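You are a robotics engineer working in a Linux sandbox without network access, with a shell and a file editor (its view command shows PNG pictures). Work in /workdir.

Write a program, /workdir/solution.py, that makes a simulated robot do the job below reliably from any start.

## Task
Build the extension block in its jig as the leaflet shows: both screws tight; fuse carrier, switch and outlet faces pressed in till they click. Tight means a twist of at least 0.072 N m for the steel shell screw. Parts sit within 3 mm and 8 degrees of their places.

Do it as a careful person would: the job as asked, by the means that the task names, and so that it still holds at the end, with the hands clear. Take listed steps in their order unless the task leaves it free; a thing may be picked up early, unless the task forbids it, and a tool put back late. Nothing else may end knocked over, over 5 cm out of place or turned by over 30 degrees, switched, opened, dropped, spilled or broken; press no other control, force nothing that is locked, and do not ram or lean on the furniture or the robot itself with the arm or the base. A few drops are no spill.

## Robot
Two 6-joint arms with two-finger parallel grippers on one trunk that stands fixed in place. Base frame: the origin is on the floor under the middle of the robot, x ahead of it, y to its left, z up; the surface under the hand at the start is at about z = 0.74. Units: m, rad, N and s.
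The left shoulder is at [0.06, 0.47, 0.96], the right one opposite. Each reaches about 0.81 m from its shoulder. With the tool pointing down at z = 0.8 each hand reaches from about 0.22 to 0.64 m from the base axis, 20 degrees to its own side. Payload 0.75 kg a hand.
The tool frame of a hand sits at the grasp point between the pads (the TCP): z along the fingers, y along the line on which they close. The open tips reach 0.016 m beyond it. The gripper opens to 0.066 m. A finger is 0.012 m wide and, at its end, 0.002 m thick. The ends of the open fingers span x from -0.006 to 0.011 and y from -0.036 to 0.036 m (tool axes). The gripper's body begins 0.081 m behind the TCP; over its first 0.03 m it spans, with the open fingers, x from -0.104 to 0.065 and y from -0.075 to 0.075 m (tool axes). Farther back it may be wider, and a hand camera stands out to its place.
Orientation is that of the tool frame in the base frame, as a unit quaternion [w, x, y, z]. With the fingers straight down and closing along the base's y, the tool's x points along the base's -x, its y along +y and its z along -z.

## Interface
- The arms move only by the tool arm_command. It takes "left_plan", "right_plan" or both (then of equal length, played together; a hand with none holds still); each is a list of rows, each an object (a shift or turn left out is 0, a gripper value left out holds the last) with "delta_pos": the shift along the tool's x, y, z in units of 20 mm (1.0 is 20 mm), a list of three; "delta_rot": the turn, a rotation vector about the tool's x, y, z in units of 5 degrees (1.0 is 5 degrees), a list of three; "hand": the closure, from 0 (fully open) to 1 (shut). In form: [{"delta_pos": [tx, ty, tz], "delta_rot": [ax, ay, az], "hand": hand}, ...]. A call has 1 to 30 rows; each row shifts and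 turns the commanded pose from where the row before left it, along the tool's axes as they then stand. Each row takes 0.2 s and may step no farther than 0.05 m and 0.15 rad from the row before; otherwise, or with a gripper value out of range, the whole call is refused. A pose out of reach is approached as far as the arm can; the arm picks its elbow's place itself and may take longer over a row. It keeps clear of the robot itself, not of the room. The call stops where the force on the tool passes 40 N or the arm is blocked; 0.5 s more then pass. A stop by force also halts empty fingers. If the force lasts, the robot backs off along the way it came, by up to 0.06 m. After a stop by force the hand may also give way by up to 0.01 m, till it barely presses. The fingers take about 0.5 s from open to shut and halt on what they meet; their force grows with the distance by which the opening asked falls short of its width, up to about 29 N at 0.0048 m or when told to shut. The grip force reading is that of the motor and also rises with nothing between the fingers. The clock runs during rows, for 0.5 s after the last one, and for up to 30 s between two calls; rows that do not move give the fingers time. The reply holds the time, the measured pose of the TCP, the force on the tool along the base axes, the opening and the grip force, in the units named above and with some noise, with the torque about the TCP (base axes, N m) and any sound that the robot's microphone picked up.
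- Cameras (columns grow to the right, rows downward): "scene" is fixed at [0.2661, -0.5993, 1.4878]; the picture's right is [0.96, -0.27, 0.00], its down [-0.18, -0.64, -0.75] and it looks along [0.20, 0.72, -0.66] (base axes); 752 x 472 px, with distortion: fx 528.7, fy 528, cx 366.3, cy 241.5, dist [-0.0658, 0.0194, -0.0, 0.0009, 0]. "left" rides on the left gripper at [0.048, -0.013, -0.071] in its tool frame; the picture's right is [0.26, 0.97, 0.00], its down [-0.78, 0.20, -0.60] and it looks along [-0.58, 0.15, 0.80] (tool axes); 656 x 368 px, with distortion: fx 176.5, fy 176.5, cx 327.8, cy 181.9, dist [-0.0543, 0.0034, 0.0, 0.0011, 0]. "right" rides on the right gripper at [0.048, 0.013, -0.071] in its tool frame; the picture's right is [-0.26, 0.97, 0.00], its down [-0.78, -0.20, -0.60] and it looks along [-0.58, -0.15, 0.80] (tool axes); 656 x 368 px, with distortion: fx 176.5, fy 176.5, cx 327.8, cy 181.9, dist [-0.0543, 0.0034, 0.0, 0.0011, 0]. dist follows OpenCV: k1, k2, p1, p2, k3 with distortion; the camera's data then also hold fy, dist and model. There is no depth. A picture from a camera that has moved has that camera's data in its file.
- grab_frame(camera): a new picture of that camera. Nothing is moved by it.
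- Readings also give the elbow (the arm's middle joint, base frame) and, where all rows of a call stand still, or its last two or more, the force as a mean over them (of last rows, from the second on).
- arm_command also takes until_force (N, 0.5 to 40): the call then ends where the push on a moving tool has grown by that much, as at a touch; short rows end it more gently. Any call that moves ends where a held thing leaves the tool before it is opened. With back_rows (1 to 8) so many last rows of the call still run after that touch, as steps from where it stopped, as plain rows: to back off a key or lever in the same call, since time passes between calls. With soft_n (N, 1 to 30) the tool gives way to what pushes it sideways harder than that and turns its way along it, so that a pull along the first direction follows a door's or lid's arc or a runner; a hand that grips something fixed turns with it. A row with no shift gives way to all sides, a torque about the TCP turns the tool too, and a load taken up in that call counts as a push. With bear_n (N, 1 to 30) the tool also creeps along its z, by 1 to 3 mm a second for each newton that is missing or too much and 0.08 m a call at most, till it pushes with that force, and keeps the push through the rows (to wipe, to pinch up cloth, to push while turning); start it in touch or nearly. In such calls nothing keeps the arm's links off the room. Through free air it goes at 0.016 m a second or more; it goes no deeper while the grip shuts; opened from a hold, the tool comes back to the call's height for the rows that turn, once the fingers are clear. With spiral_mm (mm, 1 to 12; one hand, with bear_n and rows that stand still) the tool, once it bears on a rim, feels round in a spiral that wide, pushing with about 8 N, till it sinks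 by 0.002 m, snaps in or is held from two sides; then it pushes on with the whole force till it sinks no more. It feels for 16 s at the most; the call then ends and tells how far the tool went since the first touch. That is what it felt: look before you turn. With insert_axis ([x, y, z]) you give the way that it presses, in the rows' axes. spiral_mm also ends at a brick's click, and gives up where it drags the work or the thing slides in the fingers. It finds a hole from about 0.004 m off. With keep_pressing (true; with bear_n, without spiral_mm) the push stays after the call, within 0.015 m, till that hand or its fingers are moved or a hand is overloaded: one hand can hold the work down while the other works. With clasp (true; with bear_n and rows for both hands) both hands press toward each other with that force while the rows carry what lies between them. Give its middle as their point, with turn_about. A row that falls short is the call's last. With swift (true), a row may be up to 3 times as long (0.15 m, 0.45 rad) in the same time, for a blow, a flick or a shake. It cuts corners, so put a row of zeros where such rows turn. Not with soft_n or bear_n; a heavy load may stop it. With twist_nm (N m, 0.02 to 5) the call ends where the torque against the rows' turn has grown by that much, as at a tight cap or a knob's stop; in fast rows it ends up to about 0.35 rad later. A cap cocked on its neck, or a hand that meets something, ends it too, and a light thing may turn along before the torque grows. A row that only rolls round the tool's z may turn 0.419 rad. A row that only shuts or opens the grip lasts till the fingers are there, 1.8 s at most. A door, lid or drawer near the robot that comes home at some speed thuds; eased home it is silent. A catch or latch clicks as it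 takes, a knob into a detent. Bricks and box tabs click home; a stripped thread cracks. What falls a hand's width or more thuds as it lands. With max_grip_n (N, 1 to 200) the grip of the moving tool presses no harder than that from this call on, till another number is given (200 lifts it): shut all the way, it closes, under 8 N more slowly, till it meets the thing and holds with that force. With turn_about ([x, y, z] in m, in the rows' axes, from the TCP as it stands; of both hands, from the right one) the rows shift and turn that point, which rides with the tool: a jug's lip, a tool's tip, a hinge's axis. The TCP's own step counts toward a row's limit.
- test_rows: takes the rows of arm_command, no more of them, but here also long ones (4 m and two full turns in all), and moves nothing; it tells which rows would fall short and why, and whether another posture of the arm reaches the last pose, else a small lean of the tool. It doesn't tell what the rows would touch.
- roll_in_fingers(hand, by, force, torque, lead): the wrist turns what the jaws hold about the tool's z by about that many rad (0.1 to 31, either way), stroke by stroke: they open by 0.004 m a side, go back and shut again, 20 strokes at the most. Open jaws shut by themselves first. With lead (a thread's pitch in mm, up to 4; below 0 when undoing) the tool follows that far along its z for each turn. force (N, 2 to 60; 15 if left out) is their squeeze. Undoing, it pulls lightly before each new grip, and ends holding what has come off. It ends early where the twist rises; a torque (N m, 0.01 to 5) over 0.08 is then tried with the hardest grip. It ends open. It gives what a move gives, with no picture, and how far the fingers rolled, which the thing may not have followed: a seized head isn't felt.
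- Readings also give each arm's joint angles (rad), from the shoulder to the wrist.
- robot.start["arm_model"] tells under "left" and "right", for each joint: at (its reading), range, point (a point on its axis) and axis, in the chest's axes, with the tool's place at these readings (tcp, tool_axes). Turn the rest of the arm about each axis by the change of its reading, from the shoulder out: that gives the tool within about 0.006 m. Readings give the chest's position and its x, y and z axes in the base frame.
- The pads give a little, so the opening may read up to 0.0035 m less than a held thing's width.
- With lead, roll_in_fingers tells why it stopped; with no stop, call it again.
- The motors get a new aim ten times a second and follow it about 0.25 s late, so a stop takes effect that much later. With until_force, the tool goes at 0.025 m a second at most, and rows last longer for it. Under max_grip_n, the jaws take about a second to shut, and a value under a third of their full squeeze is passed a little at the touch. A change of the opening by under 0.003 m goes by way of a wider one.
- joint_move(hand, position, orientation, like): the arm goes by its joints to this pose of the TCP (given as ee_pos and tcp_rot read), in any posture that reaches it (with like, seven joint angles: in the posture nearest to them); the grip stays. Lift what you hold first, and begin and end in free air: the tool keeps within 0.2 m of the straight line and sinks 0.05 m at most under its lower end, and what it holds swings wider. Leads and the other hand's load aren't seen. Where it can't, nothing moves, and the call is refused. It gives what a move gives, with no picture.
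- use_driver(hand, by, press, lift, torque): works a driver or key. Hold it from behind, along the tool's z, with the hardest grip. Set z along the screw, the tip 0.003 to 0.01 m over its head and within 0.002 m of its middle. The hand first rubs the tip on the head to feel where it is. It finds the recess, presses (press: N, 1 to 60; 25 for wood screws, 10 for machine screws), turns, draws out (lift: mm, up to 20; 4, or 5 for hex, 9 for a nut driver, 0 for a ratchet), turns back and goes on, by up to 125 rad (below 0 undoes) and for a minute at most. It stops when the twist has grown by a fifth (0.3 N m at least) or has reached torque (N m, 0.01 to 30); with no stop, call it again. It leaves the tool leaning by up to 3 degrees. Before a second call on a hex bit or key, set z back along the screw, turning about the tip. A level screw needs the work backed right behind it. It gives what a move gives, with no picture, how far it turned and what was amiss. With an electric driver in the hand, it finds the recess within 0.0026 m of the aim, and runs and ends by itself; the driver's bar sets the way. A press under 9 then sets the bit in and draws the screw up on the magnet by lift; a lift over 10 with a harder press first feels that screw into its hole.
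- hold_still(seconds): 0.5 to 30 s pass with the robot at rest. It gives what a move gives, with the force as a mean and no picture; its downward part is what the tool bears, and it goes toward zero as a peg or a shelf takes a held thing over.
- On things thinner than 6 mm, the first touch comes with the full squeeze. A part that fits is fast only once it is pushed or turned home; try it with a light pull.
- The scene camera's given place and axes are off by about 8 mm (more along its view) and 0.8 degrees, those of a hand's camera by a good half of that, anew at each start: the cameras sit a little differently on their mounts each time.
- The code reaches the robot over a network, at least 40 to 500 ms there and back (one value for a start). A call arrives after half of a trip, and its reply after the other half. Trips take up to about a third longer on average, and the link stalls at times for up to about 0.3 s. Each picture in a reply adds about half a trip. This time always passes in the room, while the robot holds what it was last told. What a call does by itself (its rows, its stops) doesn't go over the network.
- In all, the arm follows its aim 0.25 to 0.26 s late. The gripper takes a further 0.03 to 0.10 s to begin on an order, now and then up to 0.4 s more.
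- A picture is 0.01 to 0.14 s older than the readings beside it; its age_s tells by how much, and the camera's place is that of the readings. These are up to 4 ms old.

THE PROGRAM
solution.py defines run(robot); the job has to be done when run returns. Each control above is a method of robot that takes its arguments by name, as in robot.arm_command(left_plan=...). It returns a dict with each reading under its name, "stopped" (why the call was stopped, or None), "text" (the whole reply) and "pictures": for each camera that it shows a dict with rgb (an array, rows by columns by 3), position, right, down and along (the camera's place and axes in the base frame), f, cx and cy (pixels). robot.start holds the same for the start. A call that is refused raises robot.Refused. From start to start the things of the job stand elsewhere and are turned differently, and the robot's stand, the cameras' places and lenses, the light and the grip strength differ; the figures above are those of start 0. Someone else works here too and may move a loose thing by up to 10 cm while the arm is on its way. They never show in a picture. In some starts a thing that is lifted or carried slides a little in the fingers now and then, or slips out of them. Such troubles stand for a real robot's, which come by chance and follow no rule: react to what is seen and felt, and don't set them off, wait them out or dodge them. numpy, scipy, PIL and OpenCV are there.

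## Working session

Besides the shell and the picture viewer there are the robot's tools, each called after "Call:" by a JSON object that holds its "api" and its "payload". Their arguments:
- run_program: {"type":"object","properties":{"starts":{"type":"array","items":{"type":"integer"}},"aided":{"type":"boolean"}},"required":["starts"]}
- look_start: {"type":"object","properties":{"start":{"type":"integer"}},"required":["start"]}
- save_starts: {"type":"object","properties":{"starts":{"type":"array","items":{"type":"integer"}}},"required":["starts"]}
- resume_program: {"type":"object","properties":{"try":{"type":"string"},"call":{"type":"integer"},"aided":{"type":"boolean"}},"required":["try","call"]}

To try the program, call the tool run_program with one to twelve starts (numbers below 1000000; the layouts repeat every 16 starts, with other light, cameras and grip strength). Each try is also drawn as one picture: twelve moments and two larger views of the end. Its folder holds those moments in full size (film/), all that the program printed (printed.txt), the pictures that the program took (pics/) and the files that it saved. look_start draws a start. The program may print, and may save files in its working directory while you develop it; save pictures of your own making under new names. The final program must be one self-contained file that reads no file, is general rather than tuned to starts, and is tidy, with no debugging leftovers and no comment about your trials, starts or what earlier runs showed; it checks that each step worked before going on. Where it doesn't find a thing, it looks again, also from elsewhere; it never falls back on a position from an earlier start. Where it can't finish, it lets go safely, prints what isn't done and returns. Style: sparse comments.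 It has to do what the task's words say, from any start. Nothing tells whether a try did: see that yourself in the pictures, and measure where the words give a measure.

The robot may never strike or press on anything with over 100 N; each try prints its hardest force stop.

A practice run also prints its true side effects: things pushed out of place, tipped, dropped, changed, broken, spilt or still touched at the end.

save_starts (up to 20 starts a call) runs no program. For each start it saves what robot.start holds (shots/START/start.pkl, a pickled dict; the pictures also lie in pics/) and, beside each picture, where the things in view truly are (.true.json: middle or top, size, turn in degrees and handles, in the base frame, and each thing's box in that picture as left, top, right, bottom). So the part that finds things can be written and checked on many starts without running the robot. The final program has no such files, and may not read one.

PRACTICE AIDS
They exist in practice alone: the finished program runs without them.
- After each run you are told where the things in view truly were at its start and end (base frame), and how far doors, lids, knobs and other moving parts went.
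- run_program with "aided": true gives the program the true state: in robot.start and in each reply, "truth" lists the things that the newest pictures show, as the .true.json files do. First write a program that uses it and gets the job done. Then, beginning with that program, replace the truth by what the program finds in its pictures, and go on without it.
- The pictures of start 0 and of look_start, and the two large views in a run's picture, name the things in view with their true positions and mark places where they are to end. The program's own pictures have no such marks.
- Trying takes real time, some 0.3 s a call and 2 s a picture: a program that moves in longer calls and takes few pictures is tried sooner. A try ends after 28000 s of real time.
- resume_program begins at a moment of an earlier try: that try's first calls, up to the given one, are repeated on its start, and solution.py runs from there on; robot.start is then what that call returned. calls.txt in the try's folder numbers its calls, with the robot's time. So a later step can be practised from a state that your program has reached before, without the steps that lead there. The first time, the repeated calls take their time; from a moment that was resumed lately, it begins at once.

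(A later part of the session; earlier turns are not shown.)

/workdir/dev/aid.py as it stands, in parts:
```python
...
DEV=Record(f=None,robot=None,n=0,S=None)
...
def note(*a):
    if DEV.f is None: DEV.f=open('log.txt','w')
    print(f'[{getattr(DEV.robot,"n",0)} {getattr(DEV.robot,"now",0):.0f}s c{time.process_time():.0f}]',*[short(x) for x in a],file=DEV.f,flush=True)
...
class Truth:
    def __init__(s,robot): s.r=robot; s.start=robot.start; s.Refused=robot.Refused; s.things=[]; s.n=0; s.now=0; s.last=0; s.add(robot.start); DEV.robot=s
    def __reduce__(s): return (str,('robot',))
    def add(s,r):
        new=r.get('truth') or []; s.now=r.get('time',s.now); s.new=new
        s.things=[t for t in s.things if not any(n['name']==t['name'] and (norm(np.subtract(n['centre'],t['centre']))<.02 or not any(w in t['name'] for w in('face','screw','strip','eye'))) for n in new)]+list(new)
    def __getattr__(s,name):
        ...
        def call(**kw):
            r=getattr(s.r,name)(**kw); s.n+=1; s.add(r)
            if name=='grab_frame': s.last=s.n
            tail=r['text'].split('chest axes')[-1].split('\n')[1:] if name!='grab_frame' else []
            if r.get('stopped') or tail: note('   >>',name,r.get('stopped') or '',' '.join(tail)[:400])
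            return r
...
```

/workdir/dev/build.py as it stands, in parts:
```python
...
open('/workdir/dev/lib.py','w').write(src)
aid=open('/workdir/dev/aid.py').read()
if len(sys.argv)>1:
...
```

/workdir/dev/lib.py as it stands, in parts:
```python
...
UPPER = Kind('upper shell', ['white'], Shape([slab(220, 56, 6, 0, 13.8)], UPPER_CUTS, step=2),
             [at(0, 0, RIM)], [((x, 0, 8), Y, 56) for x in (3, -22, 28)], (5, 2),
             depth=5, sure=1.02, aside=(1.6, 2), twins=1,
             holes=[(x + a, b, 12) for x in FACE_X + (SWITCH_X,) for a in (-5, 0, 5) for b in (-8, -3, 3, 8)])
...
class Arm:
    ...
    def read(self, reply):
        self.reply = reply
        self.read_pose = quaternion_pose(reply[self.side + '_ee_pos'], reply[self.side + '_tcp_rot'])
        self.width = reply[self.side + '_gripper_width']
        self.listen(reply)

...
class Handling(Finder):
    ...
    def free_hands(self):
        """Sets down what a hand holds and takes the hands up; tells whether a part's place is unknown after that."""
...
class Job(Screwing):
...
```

```bash
cd /workdir/dev; cat >> aid.py <<'EOF'
class Skip(BaseException): pass
_work=Job.work
def dev_work(self,steps):
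    for step in list(steps):
        DEV.robot.limit=DEV.robot.n+(260 if step[0]=='tighten' else 200)
        try:
            _work(self,[step]); steps[:]=[s for s in steps if s is not step]
        except (Skip,Exception) as e:
            DEV.robot.limit=1e9
            note('SKIPPED',step[0],step[1].name,repr(e),'' if isinstance(e,(Skip,Trouble)) else traceback.format_exc())
            self.free_hands()
            if step[1] is UPPER: break
    DEV.robot.limit=1e9
Job.work=dev_work
EOF
python3 - <<'EOF'
import re
s=open('/workdir/dev/aid.py').read()
s=s.replace("s.n=0; s.now=0; s.last=0;","s.n=0; s.now=0; s.last=0; s.limit=1e9;")
s=s.replace("            r=getattr(s.r,name)(**kw); s.n+=1; s.add(r)\n","            if s.n>s.limit and name=='grab_frame': raise Skip()\n            r=getattr(s.r,name)(**kw); s.n+=1; s.add(r)\n")
open('/workdir/dev/aid.py','w').write(s)
EOF
cat build.py dryall.sh; python3 build.py dev; timeout 200 sh dryall.sh 2; tail -n 3 /tmp/dry2/log.txt; free -m
```

```text
"""build.py [dev|final|expN]"""
import glob,sys,re
src=''.join(open(f).read() for f in sorted(glob.glob('/workdir/src/[0-9]*.py'))).rstrip()+'\n'
open('/workdir/dev/lib.py','w').write(src)
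aid=open('/workdir/dev/aid.py').read()
if len(sys.argv)>1:
    if sys.argv[1]=='final': out=''.join(l for l in src.splitlines(True) if not l.rstrip().endswith('#D'))
    elif sys.argv[1]=='dev': out=src+'\n\n'+aid
    else: out=src+'\n\n'+open(f'/workdir/dev/{sys.argv[1]}.py').read().replace('#AID',aid).replace('from lib import *','')
    compile(out,'solution','exec'); open('/workdir/solution.py','w').write(out)
cd /workdir/dev; echo "$@" | tr ' ' '\n' | xargs -P2 -I{} sh -c 'timeout 280 python3 dry.py {} 2>&1 | tail -3 | tr "\n" " "; echo "L{} shifts $(grep -c "set down" /tmp/dry{}/log.txt) $(grep TROUBLE /tmp/dry{}/log.txt | cut -d] -f2 | sort | uniq -c | tr -s " \n" " ") costs $(grep -E "\] pick" /tmp/dry{}/log.txt | sed -E "s/.*pick (.*) (left|right) cost ([0-9.]+).*/\1:\3/" | awk -F: "\$2>3" | tr "\n" " ")"'
2 cpu 32 time 1244 calls 725 pics 75 L2 shifts 4  costs 
[708 1198s c31]  slide [0.2 0.  2.1] [0.3 0.  2.5] [[2.1, -0.8, -2.5], [2.1, 1.5, -2.5]] [[-1.0, 0.0, -0.1], [-0.2, -0.1, -0.2]] [None, None]
[723 1236s c32] jig 0.75 [0. 0. 0. 0. 0. 0.]
[725 1244s c32] END 0 [-0.2 -0.   0.   0.   0.   0. ]
               total        used        free      shared  buff/cache   available
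Mem:            3987         382        3399          13         437        3605
Swap:              0           0           0
```

Call:
{"api": "run_program", "payload": {"starts": [0,3,5,9,10,14,2,11], "aided": true}}

```text
start 0: the program ran to its end; ended at 2815 s after 1244 calls; force stops 0; side effects: none; picture: runs/020_start0/film.png
truly, at the start (base frame, m): grey cord sleeve middle [0.478, 0.155, 0.762], turned -61.0 degrees; upper block shell middle [0.389, 0.036, 0.759], turned 98.0 degrees; brass contact strip middle [0.59, 0.25, 0.761], turned -90.0 degrees; brass contact strip middle [0.55, 0.25, 0.761], turned -90.0 degrees; blue fuse carrier middle [0.492, 0.057, 0.767], turned 131.0 degrees; black mains switch middle [0.586, -0.243, 0.75], turned -3.0 degrees; steel shell screw middle [0.356, -0.136, 0.75], turned 16.0 degrees; steel shell screw middle [0.485, -0.123, 0.762], turned -52.0 degrees; pink outlet face middle [0.429, 0.324, 0.752], turned 103.0 degrees; pink outlet face middle [0.369, 0.198, 0.753], turned 68.0 degrees; pink outlet face middle [0.657, 0.337, 0.746], turned -93.0 degrees; cross screwdriver middle [0.444, -0.192, 0.858], turned 92.0 degrees; extension block work board middle [0.505, 0.045, 0.775], turned -90.0 degrees; lower block shell middle [0.55, 0.045, 0.765], turned -90.0 degrees; cross screwdriver middle [0.574, -0.289, 0.858], turned 92.0 degrees; white socket module middle [0.45, -0.32, 0.765], turned -90.0 degrees
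truly, at the end (base frame, m): grey cord sleeve middle [0.548, -0.063, 0.765], turned -91.0 degrees; upper block shell middle [0.55, 0.042, 0.775], turned -91.0 degrees; blue fuse carrier middle [0.55, 0.015, 0.77], turned -91.0 degrees; black mains switch middle [0.549, -0.013, 0.771], turned -92.0 degrees; steel shell screw middle [0.551, 0.143, 0.776], turned 172.0 degrees; steel shell screw middle [0.549, -0.036, 0.776], turned 0.0 degrees; pink outlet face middle [0.551, 0.08, 0.782], turned -91.0 degrees; pink outlet face middle [0.551, 0.114, 0.782], turned 89.0 degrees; pink outlet face middle [0.55, 0.046, 0.782], turned -91.0 degrees; brass frame screw middle [0.42, -0.517, 0.764], turned -90.0 degrees; black panda ear middle [0.424, 0.485, 0.763], turned -90.0 degrees; brass frame screw middle [0.42, -0.553, 0.764], turned -90.0 degrees; black panda ear middle [0.424, 0.545, 0.763], turned -90.0 degrees; grey dimmer module middle [0.45, -0.43, 0.77], turned -90.0 degrees; cream switch module middle [0.45, -0.375, 0.768], turned -90.0 degrees; pink panda nose middle [0.478, 0.46, 0.761], turned -90.0 degrees

start 3: the program ran to its end; ended at 3890 s after 1867 calls; force stops 2, the hardest at 40 N; side effects: block lower was pushed out of place; picture: runs/020_start3/film.png
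truly, at the start (base frame, m): grey cord sleeve middle [0.675, -0.192, 0.762], turned -57.0 degrees; upper block shell middle [0.493, -0.055, 0.759], turned -90.0 degrees; brass contact strip middle [0.64, 0.15, 0.761], turned -90.0 degrees; brass contact strip middle [0.6, 0.15, 0.761], turned -90.0 degrees; blue fuse carrier middle [0.414, -0.116, 0.746], turned -92.0 degrees; black mains switch middle [0.667, -0.343, 0.75], turned -156.0 degrees; steel shell screw middle [0.53, -0.301, 0.762], turned 67.0 degrees; steel shell screw middle [0.457, -0.27, 0.762], turned 163.0 degrees; pink outlet face middle [0.353, 0.114, 0.746], turned -1.0 degrees; pink outlet face middle [0.507, 0.117, 0.758], turned -113.0 degrees; pink outlet face middle [0.375, -0.018, 0.746], turned -129.0 degrees; cross screwdriver middle [0.494, -0.292, 0.858], turned 92.0 degrees; cross screwdriver middle [0.624, -0.389, 0.858], turned 92.0 degrees; white socket module middle [0.5, -0.42, 0.765], turned -90.0 degrees; extension block work board middle [0.555, -0.055, 0.775], turned -90.0 degrees; cream switch module middle [0.5, -0.475, 0.768], turned -90.0 degrees
truly, at the end (base frame, m): grey cord sleeve middle [0.439, -0.253, 0.762], turned -90.0 degrees; upper block shell middle [0.31, -0.051, 0.759], turned -92.0 degrees; brass contact strip middle [0.351, -0.252, 0.77], turned -93.0 degrees; brass contact strip middle [0.342, -0.243, 0.766], turned 87.0 degrees; blue fuse carrier middle [0.427, -0.198, 0.767], turned 90.0 degrees; black mains switch middle [0.371, -0.167, 0.775], turned -44.0 degrees; steel shell screw middle [0.274, -0.27, 0.762], turned 163.0 degrees; pink outlet face middle [0.367, 0.169, 0.758], turned -93.0 degrees; pink outlet face middle [0.343, 0.116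, 0.758], turned -115.0 degrees; pink outlet face middle [0.306, 0.187, 0.758], turned 88.0 degrees; cross screwdriver middle [0.307, -0.292, 0.858], turned 45.0 degrees; cream switch module middle [0.5, -0.475, 0.768], turned -90.0 degrees; white socket module middle [0.5, -0.42, 0.765], turned -90.0 degrees; grey dimmer module middle [0.5, -0.53, 0.77], turned -90.0 degrees; pink panda nose middle [0.528, 0.36, 0.761], turned -90.0 degrees; lower block shell middle [0.361, -0.215, 0.77], turned 87.0 degrees
The board may not be back in its place: the board does not slide.

start 5: the program ran to its end; ended at 2386 s after 1042 calls; force stops 0; side effects: none; picture: runs/020_start5/film.png
truly, at the start (base frame, m): grey cord sleeve middle [0.614, 0.148, 0.762], turned 158.0 degrees; upper block shell middle [0.443, 0.045, 0.759], turned -90.0 degrees; brass contact strip middle [0.59, 0.25, 0.761], turned -90.0 degrees; brass contact strip middle [0.55, 0.25, 0.761], turned -90.0 degrees; blue fuse carrier middle [0.401, -0.114, 0.767], turned -169.0 degrees; black mains switch middle [0.603, -0.144, 0.768], turned -77.0 degrees; steel shell screw middle [0.339, 0.043, 0.75], turned -117.0 degrees; steel shell screw middle [0.372, 0.061, 0.75], turned -41.0 degrees; pink outlet face middle [0.716, 0.313, 0.746], turned -137.0 degrees; pink outlet face middle [0.35, -0.077, 0.746], turned -90.0 degrees; pink outlet face middle [0.323, 0.158, 0.746], turned 145.0 degrees; cross screwdriver middle [0.444, -0.192, 0.858], turned 92.0 degrees; extension block work board middle [0.505, 0.045, 0.775], turned -90.0 degrees; panda eye middle [0.478, 0.405, 0.761], turned -90.0 degrees; lower block shell middle [0.55, 0.045, 0.765], turned -90.0 degrees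; black panda ear middle [0.424, 0.485, 0.763], turned -90.0 degrees
truly, at the end (base frame, m): upper block shell middle [0.549, 0.045, 0.775], turned -91.0 degrees; blue fuse carrier middle [0.549, 0.017, 0.77], turned -91.0 degrees; black mains switch middle [0.549, -0.011, 0.771], turned -91.0 degrees; steel shell screw middle [0.548, -0.034, 0.776], turned -158.0 degrees; steel shell screw middle [0.551, 0.145, 0.776], turned -79.0 degrees; pink outlet face middle [0.549, 0.049, 0.782], turned -91.0 degrees; pink outlet face middle [0.55, 0.083, 0.782], turned 90.0 degrees; pink outlet face middle [0.55, 0.117, 0.782], turned 89.0 degrees; black panda ear middle [0.424, 0.485, 0.763], turned -90.0 degrees; brass frame screw middle [0.42, -0.517, 0.764], turned -90.0 degrees; black panda ear middle [0.424, 0.545, 0.763], turned -90.0 degrees; brass frame screw middle [0.42, -0.553, 0.764], turned -90.0 degrees; grey dimmer module middle [0.45, -0.43, 0.77], turned -90.0 degrees; cream switch module middle [0.45, -0.375, 0.768], turned -90.0 degrees; pink panda nose middle [0.478, 0.46, 0.761], turned -90.0 degrees; panda eye middle [0.478, 0.515, 0.761], turned -90.0 degrees

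start 9: the program ran to its end; ended at 2439 s after 1095 calls; force stops 0; side effects: none; picture: runs/020_start9/film.png
truly, at the start (base frame, m): grey cord sleeve middle [0.615, -0.184, 0.762], turned -44.0 degrees; upper block shell middle [0.443, 0.045, 0.759], turned -90.0 degrees; brass contact strip middle [0.59, 0.25, 0.761], turned -90.0 degrees; brass contact strip middle [0.55, 0.25, 0.761], turned -90.0 degrees; blue fuse carrier middle [0.408, -0.087, 0.767], turned 81.0 degrees; black mains switch middle [0.361, 0.033, 0.756], turned -1.0 degrees; steel shell screw middle [0.59, -0.135, 0.762], turned 170.0 degrees; steel shell screw middle [0.575, -0.228, 0.743], turned 103.0 degrees; pink outlet face middle [0.468, 0.292, 0.758], turned 35.0 degrees; pink outlet face middle [0.328, 0.161, 0.746], turned -34.0 degrees; pink outlet face middle [0.31, 0.052, 0.746], turned 170.0 degrees; cross screwdriver middle [0.444, -0.192, 0.858], turned 92.0 degrees; cross screwdriver middle [0.574, -0.289, 0.858], turned 92.0 degrees; extension block work board middle [0.505, 0.045, 0.775], turned -90.0 degrees; white socket module middle [0.45, -0.32, 0.765], turned -90.0 degrees; lower block shell middle [0.55, 0.045, 0.765], turned -90.0 degrees
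truly, at the end (base frame, m): upper block shell middle [0.552, 0.045, 0.775], turned -90.0 degrees; blue fuse carrier middle [0.552, 0.017, 0.77], turned -90.0 degrees; black mains switch middle [0.551, -0.011, 0.771], turned 90.0 degrees; steel shell screw middle [0.552, 0.145, 0.776], turned -101.0 degrees; steel shell screw middle [0.551, -0.034, 0.776], turned -104.0 degrees; pink outlet face middle [0.552, 0.049, 0.782], turned 90.0 degrees; pink outlet face middle [0.552, 0.083, 0.782], turned 90.0 degrees; pink outlet face middle [0.552, 0.117, 0.782], turned 90.0 degrees; brass frame screw middle [0.42, -0.517, 0.764], turned -90.0 degrees; black panda ear middle [0.424, 0.485, 0.763], turned -90.0 degrees; brass frame screw middle [0.42, -0.553, 0.764], turned -90.0 degrees; black panda ear middle [0.424, 0.545, 0.763], turned -90.0 degrees; grey dimmer module middle [0.45, -0.43, 0.77], turned -90.0 degrees; cream switch module middle [0.45, -0.375, 0.768], turned -90.0 degrees; cross screwdriver middle [0.448, -0.196, 0.858], turned 119.0 degrees; pink panda nose middle [0.478, 0.46, 0.761], turned -90.0 degrees

start 10: the program ran to its end; ended at 3948 s after 1594 calls; force stops 0; side effects: none; picture: runs/020_start10/film.png
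truly, at the start (base frame, m): grey cord sleeve middle [0.481, 0.084, 0.762], turned -44.0 degrees; upper block shell middle [0.34, 0.199, 0.753], turned 82.0 degrees; brass contact strip middle [0.59, 0.25, 0.761], turned -90.0 degrees; brass contact strip middle [0.55, 0.25, 0.761], turned -90.0 degrees; blue fuse carrier middle [0.664, -0.194, 0.755], turned -119.0 degrees; black mains switch middle [0.434, -0.036, 0.768], turned 48.0 degrees; steel shell screw middle [0.499, -0.059, 0.762], turned -128.0 degrees; steel shell screw middle [0.437, 0.086, 0.762], turned -20.0 degrees; pink outlet face middle [0.634, 0.192, 0.755], turned 90.0 degrees; pink outlet face middle [0.429, 0.331, 0.751], turned 162.0 degrees; pink outlet face middle [0.374, 0.035, 0.754], turned 21.0 degrees; cross screwdriver middle [0.444, -0.192, 0.858], turned 92.0 degrees; extension block work board middle [0.505, 0.045, 0.775], turned -90.0 degrees; lower block shell middle [0.55, 0.045, 0.765], turned -90.0 degrees; panda eye middle [0.478, 0.405, 0.761], turned -90.0 degrees; cross screwdriver middle [0.574, -0.289, 0.858], turned 92.0 degrees
truly, at the end (base frame, m): upper block shell middle [0.549, 0.04, 0.775], turned -91.0 degrees; blue fuse carrier middle [0.548, 0.012, 0.771], turned 89.0 degrees; black mains switch middle [0.548, -0.016, 0.771], turned -91.0 degrees; steel shell screw middle [0.548, -0.039, 0.776], turned 36.0 degrees; steel shell screw middle [0.469, -0.055, 0.755], turned 20.0 degrees; pink outlet face middle [0.549, 0.044, 0.782], turned -91.0 degrees; pink outlet face middle [0.549, 0.078, 0.782], turned -91.0 degrees; pink outlet face middle [0.55, 0.112, 0.782], turned 89.0 degrees; black panda ear middle [0.424, 0.485, 0.763], turned -90.0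 degrees; brass frame screw middle [0.42, -0.517, 0.764], turned -90.0 degrees; black panda ear middle [0.424, 0.545, 0.763], turned -90.0 degrees; brass frame screw middle [0.42, -0.553, 0.764], turned -90.0 degrees; grey dimmer module middle [0.45, -0.43, 0.77], turned -90.0 degrees; cream switch module middle [0.45, -0.375, 0.768], turned -90.0 degrees; cross screwdriver middle [0.439, -0.195, 0.858], turned 45.0 degrees; pink panda nose middle [0.478, 0.46, 0.761], turned -90.0 degrees

start 14: the program ran to its end; ended at 3693 s after 1484 calls; force stops 3, the hardest at 40 N; side effects: block lower was pushed out of place; picture: runs/020_start14/film.png
truly, at the start (base frame, m): grey cord sleeve middle [0.34, -0.108, 0.75], turned -97.0 degrees; upper block shell middle [0.443, 0.045, 0.759], turned -90.0 degrees; brass contact strip middle [0.59, 0.25, 0.761], turned -90.0 degrees; brass contact strip middle [0.55, 0.25, 0.761], turned -90.0 degrees; blue fuse carrier middle [0.42, -0.107, 0.767], turned -49.0 degrees; black mains switch middle [0.349, -0.051, 0.756], turned 60.0 degrees; steel shell screw middle [0.496, -0.01, 0.762], turned 12.0 degrees; steel shell screw middle [0.523, -0.197, 0.762], turned -38.0 degrees; pink outlet face middle [0.454, 0.198, 0.758], turned 102.0 degrees; pink outlet face middle [0.621, 0.061, 0.758], turned 55.0 degrees; pink outlet face middle [0.334, 0.027, 0.746], turned 96.0 degrees; cross screwdriver middle [0.444, -0.192, 0.858], turned 92.0 degrees; extension block work board middle [0.505, 0.045, 0.775], turned -90.0 degrees; lower block shell middle [0.55, 0.045, 0.765], turned -90.0 degrees; cross screwdriver middle [0.574, -0.289, 0.858], turned 92.0 degrees; white socket module middle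 [0.45, -0.32, 0.765], turned -90.0 degrees
truly, at the end (base frame, m): grey cord sleeve middle [0.449, 0.26, 0.765], turned 88.0 degrees; upper block shell middle [0.446, 0.154, 0.775], turned 89.0 degrees; brass contact strip middle [0.455, 0.116, 0.764], turned -91.0 degrees; brass contact strip middle [0.437, 0.117, 0.764], turned -91.0 degrees; blue fuse carrier middle [0.447, 0.182, 0.77], turned -92.0 degrees; black mains switch middle [0.448, 0.21, 0.771], turned 88.0 degrees; steel shell screw middle [0.444, 0.054, 0.776], turned 131.0 degrees; steel shell screw middle [0.448, 0.233, 0.776], turned 68.0 degrees; pink outlet face middle [0.444, 0.082, 0.782], turned 88.0 degrees; pink outlet face middle [0.453, 0.081, 0.794], turned -86.0 degrees; pink outlet face middle [0.411, 0.019, 0.758], turned 90.0 degrees; black panda ear middle [0.424, 0.485, 0.763], turned -90.0 degrees; brass frame screw middle [0.42, -0.517, 0.764], turned -90.0 degrees; black panda ear middle [0.424, 0.545, 0.763], turned -90.0 degrees; brass frame screw middle [0.42, -0.553, 0.764], turned -90.0 degrees; grey dimmer module middle [0.45, -0.43, 0.77], turned -90.0 degrees

start 2: the program ran to its end; ended at 2810 s after 1343 calls; force stops 1, the hardest at 40 N; side effects: block lower tipped; block lower on the floor; block strip on the floor; block strip on the floor; block switch on the floor; block lower was pushed out of place; picture: runs/020_start2/film.png
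truly, at the start (base frame, m): grey cord sleeve middle [0.332, -0.036, 0.75], turned -26.0 degrees; upper block shell middle [0.444, -0.049, 0.759], turned -88.0 degrees; brass contact strip middle [0.59, 0.25, 0.761], turned -90.0 degrees; brass contact strip middle [0.55, 0.25, 0.761], turned -90.0 degrees; blue fuse carrier middle [0.557, -0.104, 0.767], turned -70.0 degrees; black mains switch middle [0.615, 0.111, 0.768], turned 96.0 degrees; steel shell screw middle [0.377, 0.135, 0.75], turned -58.0 degrees; pink outlet face middle [0.309, 0.019, 0.746], turned -100.0 degrees; pink outlet face middle [0.622, 0.041, 0.758], turned 154.0 degrees; pink outlet face middle [0.457, 0.156, 0.758], turned -87.0 degrees; cross screwdriver middle [0.444, -0.192, 0.858], turned 92.0 degrees; extension block work board middle [0.505, 0.045, 0.775], turned -90.0 degrees; panda eye middle [0.478, 0.405, 0.761], turned -90.0 degrees; lower block shell middle [0.55, 0.045, 0.765], turned -90.0 degrees; cross screwdriver middle [0.574, -0.289, 0.858], turned 92.0 degrees; white socket module middle [0.45, -0.32, 0.765], turned -90.0 degrees
truly, at the end (base frame, m): grey cord sleeve middle [0.596, -0.098, 0.761], turned -89.0 degrees; upper block shell middle [0.55, 0.042, 0.762], turned -90.0 degrees; blue fuse carrier middle [0.552, 0.188, 0.767], turned 90.0 degrees; steel shell screw middle [0.507, 0.197, 0.762], turned -164.0 degrees; steel shell screw middle [0.505, -0.088, 0.762], turned -29.0 degrees; pink outlet face middle [0.448, 0.107, 0.758], turned 89.0 degrees; pink outlet face middle [0.635, 0.038, 0.754], turned 180.0 degrees; pink outlet face middle [0.47, 0.147, 0.758], turned -87.0 degrees; brass frame screw middle [0.42, -0.517, 0.764], turned -90.0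 degrees; black panda ear middle [0.424, 0.485, 0.763], turned -90.0 degrees; brass frame screw middle [0.42, -0.553, 0.764], turned -90.0 degrees; black panda ear middle [0.424, 0.545, 0.763], turned -90.0 degrees; grey dimmer module middle [0.45, -0.43, 0.77], turned -90.0 degrees; cream switch module middle [0.45, -0.375, 0.768], turned -90.0 degrees; pink panda nose middle [0.478, 0.46, 0.761], turned -90.0 degrees; panda eye middle [0.478, 0.515, 0.761], turned -90.0 degrees

start 11: the program ran to its end; ended at 1549 s after 726 calls; force stops 0; side effects: none; picture: runs/020_start11/film.png
truly, at the start (base frame, m): grey cord sleeve middle [0.652, -0.219, 0.749], turned -105.0 degrees; upper block shell middle [0.337, 0.127, 0.753], turned -106.0 degrees; brass contact strip middle [0.59, 0.25, 0.761], turned -90.0 degrees; brass contact strip middle [0.55, 0.25, 0.761], turned -90.0 degrees; blue fuse carrier middle [0.396, -0.064, 0.767], turned 91.0 degrees; black mains switch middle [0.349, -0.106, 0.756], turned -128.0 degrees; steel shell screw middle [0.425, 0.125, 0.762], turned -41.0 degrees; pink outlet face middle [0.411, 0.308, 0.758], turned -164.0 degrees; pink outlet face middle [0.304, -0.044, 0.746], turned -33.0 degrees; pink outlet face middle [0.473, 0.165, 0.758], turned -49.0 degrees; panda eye middle [0.478, 0.405, 0.761], turned -90.0 degrees; cross screwdriver middle [0.444, -0.192, 0.858], turned 92.0 degrees; pink panda nose middle [0.478, 0.46, 0.761], turned -90.0 degrees; black panda ear middle [0.424, 0.485, 0.763], turned -90.0 degrees; white panda face middle [0.555, 0.45, 0.76], turned -90.0 degrees; panda eye middle [0.478, 0.515, 0.761], turned -90.0 degrees
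truly, at the end (base frame, m): grey cord sleeve middle [0.549, -0.059, 0.765], turned -90.0 degrees; upper block shell middle [0.479, 0.091, 0.759], turned -92.0 degrees; brass contact strip middle [0.54, 0.084, 0.764], turned -90.0 degrees; brass contact strip middle [0.559, 0.084, 0.764], turned 90.0 degrees; blue fuse carrier middle [0.55, 0.018, 0.77], turned 89.0 degrees; black mains switch middle [0.55, -0.01, 0.771], turned -91.0 degrees; steel shell screw middle [0.424, 0.126, 0.762], turned -41.0 degrees; steel shell screw middle [0.448, -0.054, 0.755], turned 46.0 degrees; pink outlet face middle [0.568, 0.209, 0.763], turned -90.0 degrees; pink outlet face middle [0.415, 0.047, 0.758], turned 179.0 degrees; pink outlet face middle [0.485, 0.24, 0.758], turned -50.0 degrees; brass frame screw middle [0.42, -0.517, 0.764], turned -90.0 degrees; black panda ear middle [0.424, 0.485, 0.763], turned -90.0 degrees; brass frame screw middle [0.42, -0.553, 0.764], turned -90.0 degrees; black panda ear middle [0.424, 0.545, 0.763], turned -90.0 degrees; grey dimmer module middle [0.45, -0.43, 0.77], turned -90.0 degrees
```

```bash
cd /workdir/runs; for s in 5 9 0; do echo == $s; grep -E "CHECKPOINT (stock|near)|TROUBLE|SKIPPED|SEATED|DONE|TIGHT|END" 020_start$s/log.txt | cut -c1-130; done
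```

```text
== 5
[34 85s c58] CHECKPOINT stock
[202 433s c73] CHECKPOINT near
[235 497s c76] SEATED contact strip true [-38.   9.  12.] yaw 180 tilt 0 z [3, 22] False
[236 497s c76] DONE contact strip true [-38.   9.  12.] yaw 180 tilt 0 z [3, 22] 1.08 0.56 0.57 [ 0.3  1.1  0.5 -1.6  2.2 -3.3]
[271 564s c78] SEATED contact strip true [-37. -10.  12.] yaw 180 tilt 0 z [3, 22] False
[272 564s c78] DONE contact strip true [-37. -10.  12.] yaw 180 tilt 0 z [3, 22] 1.15 0.61 0.61 [ 0.3  0.9  0.3 -1.2 -1.1  2.5]
[307 623s c80] SEATED switch true [56.  0. 19.] yaw 0 tilt 0 z [3, 35] True
[316 638s c81] TROUBLE the planned grip does not suit the fuse carrier
[370 743s c85] SEATED fuse carrier true [28.  0. 18.] yaw 0 tilt 0 z [3, 33] True
[405 807s c86] SEATED cord sleeve true [106.   0.  13.] yaw 0 tilt 0 z [3, 23] False
[406 807s c87] DONE cord sleeve true [106.   0.  13.] yaw 0 tilt 0 z [3, 23] 1.16 0.54 0.72 [ 0.3 -0.1  0.4  0.5 -0.7 -2.1]
[439 865s c89] SEATED upper shell true [ 0.  0. 23.] yaw 0 tilt 0 z [16, 30] False
[440 865s c89] DONE upper shell true [ 0.  0. 23.] yaw 0 tilt 0 z [16, 30] 1.12 0.76 0.34 [ 0.   0.1 -0.1 -2.5 -4.  -0.7]
[470 912s c90] SEATED screw true [-100.    1.   29.] yaw 48 tilt 0 z [19, 39] False
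[471 912s c90] DONE screw true [-100.    1.   29.] yaw 48 tilt 0 z [19, 39] 0.78 0.28 0.47 [ 0.   0.4 -0.4 -0.6 -0.1 -0.2]
[533 1029s c93] SEATED screw true [79.  0. 29.] yaw -26 tilt 0 z [19, 39] False
[534 1029s c93] DONE screw true [79.  0. 29.] yaw -26 tilt 0 z [19, 39] 0.88 0.44 0.39 [-0.   0.1  0.2 -0.1 -0.  -0. ]
[685 1502s c96] TIGHT 0 true [-100.   -1.   24.] yaw 12 tilt 0 z [14, 34]
[844 2009s c100] TIGHT 0 true [79.  0. 24.] yaw -68 tilt 0 z [14, 34]
[878 2066s c101] SEATED outlet face true [-72.   0.  30.] yaw 180 tilt 0 z [24, 36] True
[912 2119s c103] SEATED outlet face true [-38.   0.  30.] yaw 180 tilt 0 z [24, 36] True
[974 2246s c114] SEATED outlet face true [-4.  0. 30.] yaw 0 tilt 0 z [24, 36] True
[1042 2386s c119] END 0 [-0.6  1.   0.   0.   0.  -6.9]
== 9
[54 177s c85] CHECKPOINT stock
[215 520s c121] CHECKPOINT near
[253 585s c123] SEATED contact strip true [-37.   9.  12.] yaw 180 tilt 0 z [3, 22] False
[254 585s c124] DONE contact strip true [-37.   9.  12.] yaw 180 tilt 0 z [3, 22] 1.16 0.59 0.64 [ 0.7  0.6 -0.2 -2.8 -1.6  0.8]
[295 654s c125] SEATED contact strip true [-38. -10.  12.] yaw 180 tilt 0 z [3, 22] False
[296 654s c126] DONE contact strip true [-38. -10.  12.] yaw 180 tilt 0 z [3, 22] 1.23 0.66 0.65 [ 0.1  0.7  0.7  0.6 -1.5  5.8]
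[330 718s c128] SEATED switch true [56. -0. 19.] yaw 180 tilt 0 z [3, 35] True
[339 733s c129] TROUBLE the planned grip does not suit the fuse carrier
[370 790s c131] SEATED fuse carrier true [28. -0. 18.] yaw 1 tilt 0 z [3, 33] True
[402 840s c133] SEATED cord sleeve true [106.  -1.  13.] yaw -1 tilt 0 z [3, 23] False
[403 840s c133] DONE cord sleeve true [106.  -1.  13.] yaw -1 tilt 0 z [3, 23] 0.92 0.4 0.57 [ 0.2 -0.2  0.6  0.2  1.3  3. ]
[437 890s c135] SEATED upper shell true [ 1. -0. 23.] yaw 0 tilt 0 z [16, 30] False
[438 890s c135] DONE upper shell true [ 1. -0. 23.] yaw 0 tilt 0 z [16, 30] 1.26 0.79 0.5 [ 0.   0.1 -0.1 -2.3 -2.4 -0.6]
[475 951s c137] SEATED screw true [-100.   -0.   29.] yaw 21 tilt 0 z [19, 39] False
[476 951s c137] DONE screw true [-100.   -0.   29.] yaw 21 tilt 0 z [19, 39] 0.81 0.3 0.49 [ 0.3 -0.8 -0.5  0.9  0.1 -0.1]
[512 1031s c146] TROUBLE the screw is not where it was
[554 1117s c152] SEATED screw true [79. -0. 29.] yaw 14 tilt 0 z [19, 39] False
[555 1117s c152] DONE screw true [79. -0. 29.] yaw 14 tilt 0 z [19, 39] 0.98 0.43 0.54 [ 0.4 -0.3 -0.3  1.   1.9 -0.3]
[711 1595s c155] TIGHT 0 true [-100.   -0.   24.] yaw -11 tilt 0 z [14, 34]
[873 2080s c159] TIGHT 0 true [79. -1. 24.] yaw -14 tilt 0 z [14, 34]
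[907 2131s c161] SEATED outlet face true [-72.   1.  30.] yaw 180 tilt 0 z [24, 36] True
[945 2183s c163] SEATED outlet face true [-38.  -0.  30.] yaw 180 tilt 0 z [24, 36] True
[949 2189s c163] TROUBLE the outlet face is not where it was
[1014 2300s c168] SEATED outlet face true [-4.  1. 30.] yaw 181 tilt 0 z [24, 36] True
[1095 2439s c173] END 0 [ 2.1 -0.3  0.   0.   0.  -3.2]
== 0
[132 412s c170] CHECKPOINT stock
[310 752s c205] CHECKPOINT near
[345 814s c207] SEATED contact strip true [-38.  10.  12.] yaw 180 tilt 0 z [3, 22] False
[346 814s c207] DONE contact strip true [-38.  10.  12.] yaw 180 tilt 0 z [3, 22] 0.77 0.33 0.47 [ 0.2  1.1  0.4  1.6  9.2 -7. ]
[397 905s c219] SEATED contact strip true [-38.  -9.  12.] yaw 0 tilt 0 z [3, 22] False
[398 905s c219] DONE contact strip true [-38.  -9.  12.] yaw 0 tilt 0 z [3, 22] 0.81 0.35 0.49 [ 0.5  1.1  0.6 -1.4  2.1  2.6]
[482 1060s c230] SEATED switch true [56. -0. 19.] yaw -1 tilt 0 z [3, 35] True
[511 1115s c232] SEATED fuse carrier true [28. -0. 18.] yaw 0 tilt 0 z [3, 33] True
[566 1206s c235] SEATED cord sleeve true [106.  -0.  13.] yaw 0 tilt 0 z [3, 23] False
[567 1206s c236] DONE cord sleeve true [106.  -0.  13.] yaw 0 tilt 0 z [3, 23] 0.98 0.44 0.6 [-0.2 -0.3  0.1 -4.  -0.8 12.2]
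[642 1338s c239] SEATED upper shell true [ 0.  1. 23.] yaw 0 tilt 0 z [16, 30] True
[643 1338s c239] DONE upper shell true [ 0.  1. 23.] yaw 0 tilt 0 z [16, 30] 1.15 0.63 0.58 [-0.   0.   0.  -0.1  4.6 -0.1]
[682 1405s c241] SEATED screw true [-100.   -0.   29.] yaw -51 tilt 0 z [19, 39] False
[683 1405s c241] DONE screw true [-100.   -0.   29.] yaw -51 tilt 0 z [19, 39] 0.82 0.25 0.57 [ 0.3 -0.  -0.1 -0.   0.3 -0.1]
[726 1485s c243] SEATED screw true [79. -1. 29.] yaw 119 tilt 0 z [19, 39] False
[727 1485s c243] DONE screw true [79. -1. 29.] yaw 119 tilt 0 z [19, 39] 0.95 0.48 0.44 [ 0.3 -0.8 -0.3  0.1  0.2 -0.1]
[882 1974s c246] TIGHT 0 true [-100.   -0.   24.] yaw 262 tilt 0 z [14, 34]
[1039 2458s c250] TIGHT 0 true [79. -0. 24.] yaw 90 tilt 0 z [14, 34]
[1074 2510s c252] SEATED outlet face true [-71.  -0.  30.] yaw 180 tilt 0 z [24, 36] True
[1079 2523s c252] TROUBLE the outlet face is not where it was
[1116 2590s c256] SEATED outlet face true [-38.  -0.  30.] yaw 0 tilt 0 z [24, 36] True
[1175 2684s c258] SEATED outlet face true [-3. -0. 30.] yaw 0 tilt 0 z [24, 36] True
[1244 2815s c263] END 0 [ 0.5 -2.4  0.   0.   0.  -9.1]
```

```bash
cd /workdir/runs; grep -E "straddle|regrip|  turn|  head|TIGHT|>>" 020_start5/log.txt | cut -c1-210 | head -90
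```

```text
[304 618s c80]    >> arm_command  heard: snap
[367 738s c85]    >> arm_command  heard: snap
[547 1051s c93] straddle [ 0.7  0.3 -1. ]
[548 1056s c93]    regrip [-0.3  1.8 -1.3]
[549 1058s c93]    regrip [ 0.3 -1.2  1.3]
[551 1066s c93]   turn 0.08 1.8 w 7.8 tq 0.1 33.0 [-0.  -0.6  1.8] true [-100.    0.   28.] yaw 203 tilt 0 z [18, 38]
[554 1076s c93]    regrip [-0.2  0.8 -1.1]
[555 1078s c93]    regrip [ 0.2 -0.9  0. ]
[557 1086s c94]   turn 0.08 1.8 w 7.7 tq 0.08 32.5 [-0.1 -0.1  0.7] true [-100.    1.   28.] yaw -3 tilt 0 z [18, 38]
[560 1096s c94]    regrip [-0.7  1.4 -1.2]
[561 1098s c94]    regrip [ 1.8 -2.6  2.4]
[562 1100s c94]    regrip [-0.4  0.9 -0.9]
[563 1102s c94]    regrip [ 0.2 -1.3  0.9]
[565 1107s c94]   turn 0.06 -1.1 w 8.1 tq 0.07 32.9 [-0.6 -0.4  1.5] true [-100.   -1.   28.] yaw -43 tilt 0 z [18, 38]
[566 1110s c94]   turn 0.04 -0.4 w 8.1 tq 0.16 33.2 [-0.8 -0.   1.5] true [-100.    1.   28.] yaw -84 tilt 0 z [18, 38]
[567 1113s c94]   turn 0.03 0.3 w 8.1 tq 0.09 32.9 [-0.1  0.3  1.3] true [-100.   -1.   28.] yaw 237 tilt 0 z [18, 38]
[568 1115s c94]   turn 0.02 1.0 w 8.1 tq 0.09 33.4 [0.3 0.4 1. ] true [-100.   -1.   27.] yaw 197 tilt 0 z [17, 37]
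[569 1118s c94]   turn 0.08 1.8 w 8.1 tq 0.12 33.2 [-0.6  0.6  0.9] true [-100.    0.   27.] yaw 150 tilt 0 z [17, 37]
[572 1128s c94]    regrip [-0.7  1.9 -0.6]
[574 1142s c94]   turn 0.08 1.8 w 7.8 tq 0.07 33.1 [-1.7 -1.5  0.4] true [-100.    1.   27.] yaw -56 tilt 0 z [17, 37]
[577 1151s c94]    regrip [-0.9 -1.   0.8]
[579 1160s c94]   turn 0.08 1.8 w 7.8 tq 0.04 32.8 [0.8 0.  1.3] true [-100.    1.   26.] yaw 99 tilt 0 z [16, 36]
[582 1170s c94]    regrip [ 1.1  0.2 -0.2]
[584 1181s c94]   turn 0.08 1.8 w 7.8 tq 0.08 33.3 [-0.6 -1.   0.5] true [-100.   -1.   26.] yaw 255 tilt 0 z [16, 36]
[587 1190s c94]    regrip [ 0.8 -1.2  0. ]
[589 1199s c94]   turn 0.08 1.8 w 7.8 tq 0.08 33.1 [-1.6 -0.   0.7] true [-100.    0.   26.] yaw 49 tilt 0 z [16, 36]
[592 1209s c94]    regrip [ 0.7 -1.3  1.3]
[593 1211s c94]    regrip [ 0.4 -0.4 -0.1]
[595 1223s c94]   turn 0.08 1.8 w 7.8 tq 0.17 32.9 [-1.3 -0.2  0.4] true [-100.    0.   25.] yaw 202 tilt 0 z [15, 35]
[598 1233s c94]    regrip [ 0.9 -1.   1.7]
[599 1235s c94]    regrip [-0.   0.   0.2]
[601 1243s c94]   turn 0.08 1.8 w 8.1 tq 0.08 33.2 [-0.4 -0.4  0. ] true [-100.    1.   25.] yaw -5 tilt 0 z [15, 35]
[604 1253s c94]    regrip [-0.2 -0.1 -0.2]
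[606 1262s c95]   turn 0.08 1.8 w 7.8 tq 0.16 33.4 [-0.7 -0.1  0. ] true [-100.    0.   24.] yaw 150 tilt 0 z [14, 34]
[609 1271s c95]    regrip [-1.5  0.5 -1.1]
[610 1274s c95]    regrip [ 0.5 -0.1 -0.5]
[612 1282s c95]   turn 0.08 1.8 w 7.8 tq 0.17 33.0 [0.  0.5 0.3] true [-100.    0.   24.] yaw 20 tilt 0 z [14, 34]
[615 1292s c95]    regrip [ 1.3 -1.1  0.1]
[617 1303s c95]   turn 0.08 1.8 w 7.3 tq 0.18 33.1 [1.8 1.1 1.2] true [-100.    0.   24.] yaw 18 tilt 0 z [14, 34]
[620 1313s c95]    regrip [ 0.8 -0.2  2.8]
[621 1315s c95]    regrip [-1.8 -0.3 -1.1]
[622 1317s c95]    regrip [ 1.2 -0.1  0.3]
[624 1320s c95]    >> arm_command stopped in row 3 (left hand): the torque grew by the amount asked; the commanded pose is now the measured one stopped in row 3 (left hand): the torque grew by the amount asked;
[624 1320s c95]   turn 0.08 -1.74 w 7.5 tq -0.18 33.1 [ 1.2 -0.2  1.1] true [-100.   -1.   24.] yaw 19 tilt 0 z [14, 34]
[626 1324s c95]    regrip [1.6 2.  4.1]
[627 1326s c95]    regrip [-1.4 -1.1  2.5]
[628 1328s c95]    regrip [ 1.   0.9 -0.3]
[630 1340s c95]   turn 0.08 1.8 w 7.0 tq 0.2 32.7 [-0.4  0.4  1.2] true [-100.    1.   24.] yaw 17 tilt 0 z [14, 34]
[633 1350s c95]    regrip [0.7 0.6 0.5]
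[635 1363s c95]   turn 0.08 1.8 w 7.4 tq 0.19 33.0 [-0.6 -0.8  0.9] true [-100.   -1.   24.] yaw 16 tilt 0 z [14, 34]
[638 1372s c95]    regrip [-1.2  1.6 -0.5]
[640 1381s c95]   turn 0.08 1.8 w 7.7 tq 0.22 32.9 [-1.5 -2.3  1. ] true [-100.   -1.   24.] yaw 16 tilt 0 z [14, 34]
[643 1391s c95]    regrip [-0.6 -1.1 -0.3]
[645 1400s c95]   turn 0.08 1.8 w 7.4 tq 0.21 32.7 [-1.3 -1.4  1.4] true [-100.    0.   24.] yaw 15 tilt 0 z [14, 34]
[647 1407s c95]    regrip [ 0.2 -1.5  0.6]
[649 1413s c95]   turn 0.04 0.3 w 7.5 tq 0.16 32.4 [-1.1 -0.4  1.1] true [-100.    0.   24.] yaw 14 tilt 0 z [14, 34]
[651 1417s c95]    regrip [ 0.5  0.  -0.5]
[653 1426s c95]   turn 0.06 0.3 w 7.5 tq 0.2 33.5 [-0.9 -0.1  1.4] true [-100.    0.   24.] yaw 13 tilt 0 z [14, 34]
[655 1430s c95]    regrip [0.2 0.3 0.2]
[657 1436s c96]   turn 0.07 0.3 w 7.3 tq 0.33 33.4 [-1.1 -0.   1. ] true [-100.    0.   24.] yaw 13 tilt 0 z [14, 34]
[659 1441s c96]    regrip [ 0.2 -0.3 -0. ]
[661 1447s c96]   turn 0.08 0.3 w 7.2 tq 0.2 33.0 [-0.8 -0.3  0.7] true [-100.    0.   24.] yaw 13 tilt 0 z [14, 34]
[663 1451s c96]    regrip [ 0.9 -0.7  0.3]
[665 1460s c96]   turn 0.09 0.3 w 7.4 tq 0.2 32.6 [-1.3 -0.4  1.5] true [-100.    0.   24.] yaw 12 tilt 0 z [14, 34]
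[667 1464s c96]    regrip [ 0.1 -0.5  0.9]
[668 1466s c96]    regrip [-0.3 -0.1 -0.5]
[670 1472s c96]   turn 0.1 0.3 w 7.3 tq 0.25 32.7 [-0.5 -0.7  1. ] true [-100.    0.   24.] yaw 12 tilt 0 z [14, 34]
[672 1476s c96]    regrip [ 0.3 -0.6  1.2]
[673 1478s c96]    regrip [-0.9  0.4 -1.3]
[674 1480s c96]    regrip [0.  0.2 0.5]
[676 1487s c96]   turn 0.11 0.3 w 7.4 tq 0.2 33.2 [ 0.7 -1.   0.8] true [-100.   -1.   24.] yaw 12 tilt 0 z [14, 34]
[682 1497s c96]   head 3.87 True
[685 1502s c96] TIGHT 0 true [-100.   -1.   24.] yaw 12 tilt 0 z [14, 34]
[695 1519s c96] straddle [-1.9 -2.  -1.2]
[696 1524s c96]    regrip [-1.3  1.  -0.4]
[698 1537s c97]   turn 0.08 1.8 w 7.8 tq 0.08 32.5 [ 2.7 -2.3  0.3] true [79.  0. 29.] yaw 128 tilt 1 z [19, 39]
[701 1547s c97]    regrip [ 1.2 -1.3 -0.2]
[703 1555s c97]   turn 0.08 1.8 w 7.8 tq 0.11 33.2 [ 1.2 -0.4  0.6] true [79.  0. 28.] yaw -77 tilt 0 z [18, 38]
[706 1565s c97]    regrip [-0.1  0.3  0.4]
[708 1571s c97]   turn 0.06 -1.1 w 7.7 tq 0.14 33.0 [0.8 0.8 1.5] true [79.  0. 28.] yaw 242 tilt 0 z [18, 38]
[709 1574s c97]   turn 0.04 -0.4 w 7.7 tq 0.13 32.6 [1.6 1.  1.3] true [79.  0. 28.] yaw 203 tilt 0 z [18, 38]
[710 1576s c97]   turn 0.03 0.3 w 7.7 tq 0.1 32.8 [2.6 0.3 1. ] true [79.  0. 28.] yaw 163 tilt 0 z [18, 38]
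[711 1578s c97]   turn 0.02 1.0 w 7.7 tq 0.08 32.9 [ 2.7 -0.7  1.3] true [79.  0. 28.] yaw 123 tilt 0 z [18, 38]
[712 1581s c97]   turn 0.08 1.8 w 7.7 tq 0.15 33.1 [ 2.2 -0.9  1. ] true [79.  0. 27.] yaw 77 tilt 0 z [17, 37]
[715 1591s c97]    regrip [ 0.4  0.4 -0.1]
[717 1604s c97]   turn 0.08 1.8 w 7.9 tq 0.14 33.1 [ 1.2 -0.3  0.6] true [79.  0. 27.] yaw 232 tilt 0 z [17, 37]
[720 1614s c97]    regrip [-1.9 -1.2 -1.3]
[721 1616s c97]    regrip [2.9 0.6 1.5]
[722 1618s c97]    regrip [-1.2  0.  -0.4]
[724 1628s c97]   turn 0.08 1.8 w 7.7 tq 0.13 32.8 [ 2.5 -1.7  0.4] true [79.  0. 26.] yaw 25 tilt 0 z [16, 36]
```

```bash
cd /workdir/dev; cat rec.py | head -60; cat ../src/00_geometry.py | sed -n 1,146p
```

```text
"""dev: records every call of a run; replays it offline"""
import pickle,os,time,copy,glob,cv2
class Rec:
    def __init__(s,robot):
        s.r=robot; s.start=robot.start; s.Refused=robot.Refused; s.n=0; s.f=open('calls.pkl','wb'); s.put('start',{},robot.start); s.t=time.process_time()
    def put(s,name,kw,r):
        r=dict(r)
        if r.get('pictures'): r['pictures']={k:dict(p,rgb=cv2.imencode('.png',p['rgb'])[1]) for k,p in r['pictures'].items()}
        pickle.dump((name,kw,r),s.f); s.f.flush()
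    def __getattr__(s,name):
        def call(**kw):
            r=getattr(s.r,name)(**kw); s.n+=1; s.put(name,kw,r); return r
        return call
    def __reduce__(s): return (str,('robot',))
def calls(run):
    f=open(f'/workdir/runs/{run}/calls.pkl','rb'); out=[]
    while True:
        try: out.append(pickle.load(f))
        except (EOFError,pickle.UnpicklingError): return out
def unpack(r):
    if r.get('pictures'): r=dict(r,pictures={k:dict(p,rgb=cv2.imdecode(p['rgb'],1)) for k,p in r['pictures'].items()})
    return r
class End(BaseException): pass
class Replay:
    Refused=KeyError
    def __init__(s,run,stop=10**9): s.L=calls(run); s.start=unpack(s.L[0][2]); s.n=0; s.stop=stop
    def __getattr__(s,name):
        if name.startswith('__'): raise AttributeError(name)
        def call(**kw):
            s.n+=1
            if s.n>=min(len(s.L),s.stop): raise End('end')
            if s.L[s.n][0]!=name or set(kw)!=set(s.L[s.n][1]): raise End(f'diverged at {s.n}: {name} vs {s.L[s.n][0]}')
            return unpack(s.L[s.n][2])
        return call
    def __reduce__(s): return (str,('robot',))
"""Builds the extension block: finds the parts, pulls the jig within reach, assembles, pushes the jig back."""
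import contextlib
import copy
import functools
import itertools
import re
from types import SimpleNamespace as Record

import cv2
import numpy as np
from scipy.spatial import ConvexHull
from scipy.spatial.transform import Rotation

MM = 1e-3
DEG = np.pi / 180
X, Y, Z = np.eye(3)
RANDOM = np.random.default_rng(0)


# ---------------------------------------------------------------- geometry

def rot(vector):
    return cv2.Rodrigues(np.array(vector, float))[0]


def rotvec(R):
    return cv2.Rodrigues(np.ascontiguousarray(R[:3, :3]))[0].ravel()


def pose(R=None, p=(0, 0, 0)):
    T = np.eye(4)
    T[:3, 3] = p
    if R is not None:
        T[:3, :3] = R
    return T


def at(x=0, y=0, z=0, yaw=0):
    return pose(rot(Z * yaw), np.array([x, y, z]) * MM)


def inv(T):
    return pose(T[:3, :3].T, -T[:3, :3].T @ T[:3, 3])


def apply(T, points):
    return np.asarray(points) @ T[:3, :3].T + T[:3, 3]


def shifted(T, shift):
    return pose(T[:3, :3], T[:3, 3] + shift)


def nudged(T, step, pivot=None):
    """T shifted by step[:3] and turned by step[3:] about the pivot, all in the outer frame's axes."""
    R = rot(step[3:])
    pivot = T[:3, 3] if pivot is None else pivot
    return pose(R @ T[:3, :3], pivot + R @ (T[:3, 3] - pivot) + step[:3])


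def gap(A, B):
    """The step that takes A to B."""
    return np.r_[B[:3, 3] - A[:3, 3], rotvec(B[:3, :3] @ A[:3, :3].T)]


def norm(v):
    return np.sqrt(np.einsum('...k,...k', v, v))


def unit(v):
    return v / (norm(v)[..., None] + 1e-12)


def wrap(angle):
    return (angle + np.pi) % (2 * np.pi) - np.pi


def yaw_of(T):
    return np.arctan2(T[1, 0], T[0, 0])


def level(angle):
    return np.array([np.cos(angle), np.sin(angle), 0])


def downward(yaw, pitch=0, lean=0):
    """Tool axes with the camera's side toward yaw; a positive pitch lowers the camera's side."""
    return rot(Z * yaw) @ np.diag([1., -1, -1]) @ rot(X * lean) @ rot(-Y * pitch)


# ---------------------------------------------------------------- arm kinematics

SHOULDER = {'left': np.array([.06, .47, .96]), 'right': np.array([.06, -.47, .96])}
UPPER_ARM, FOREARM, HAND = np.array([.05955, 0, .3]), .3, .19975
LOWEST = np.array([-2.9, -1.7, .5, -2.9, .3, -2.95])
HIGHEST = np.array([2.9, 1.18, 2.9, 2.9, 2.12, 2.95])


def chain(side, q):
    """Tool pose, elbow, wrist and joint axes."""
    waist = rot(Z * q[0])
    elbow = SHOULDER[side] + waist @ rot(Y * q[1]) @ UPPER_ARM
    forearm = waist @ rot(Y * (q[1] + q[2])) @ rot(Z * q[3])
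    wrist = elbow + FOREARM * forearm[:, 2]
    R = forearm @ rot(Y * q[4]) @ rot(Z * q[5])
    axes = np.array([Z, waist[:, 1], waist[:, 1], forearm[:, 2], forearm[:, 1], R[:, 2]])
    return pose(R, wrist + HAND * R[:, 2]), elbow, wrist, axes


def forward(side, q):
    return chain(side, q)[0]


def jacobian(side, q, point):
    _, elbow, wrist, axes = chain(side, q)
    origins = np.array([SHOULDER[side], SHOULDER[side], elbow, wrist, wrist, wrist])
    return np.c_[np.cross(axes, point - origins), axes].T


def inverse(side, T):
    """Joint angles for a tool pose or an array of them; beyond reach the elbow comes out straight."""
    w = T[..., :3, 3] - HAND * T[..., :3, 2] - SHOULDER[side]
    length, crank = norm(UPPER_ARM), np.arctan2(UPPER_ARM[0], UPPER_ARM[2])
    bend = np.arccos(np.clip((norm(w) ** 2 - length ** 2 - FOREARM ** 2) / (2 * length * FOREARM), -1, 1))
    waist = np.arctan2(w[..., 1], w[..., 0])
    lift = (np.arctan2(norm(w[..., :2]), w[..., 2]) - crank
            - np.arctan2(FOREARM * np.sin(bend), length + FOREARM * np.cos(bend)))
    c, s, C, S = np.cos(waist), np.sin(waist), np.cos(lift + bend + crank), np.sin(lift + bend + crank)
    M = np.stack([c * C, s * C, -S, -s, c, 0 * c, c * S, s * S, C], -1).reshape(*w.shape, 3) @ T[..., :3, :3]
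    return np.stack([waist, lift, bend + crank, np.arctan2(M[..., 1, 2], M[..., 0, 2]),
                     np.arccos(np.clip(M[..., 2, 2], -1, 1)), np.arctan2(M[..., 2, 1], -M[..., 2, 0])], -1)


def allowed(q):
    return ((q > LOWEST) & (q < HIGHEST)).all(-1)


def awkwardness(side, T):
    """The cost of working at each tool pose: near the ends of the joints' ranges or with the hand aslant."""
    q = inverse(side, T)
    bend, wrist, roll, slant = q[..., 2], q[..., 4], np.abs(q[..., 5]), 1 + T[..., 2, 2]
    excess = [3 * (.85 - bend), 12 * (.66 - bend), 4 * (bend - 2.1), 4 * (.65 - wrist), 2 * (roll - 2.5)]
    possible = allowed(q) & (bend > .54) & (wrist > .4) & (roll < 2.8) & (slant < .5)
    return np.where(possible, np.maximum(excess, 0).sum(0) + 4 * slant, np.inf)
```

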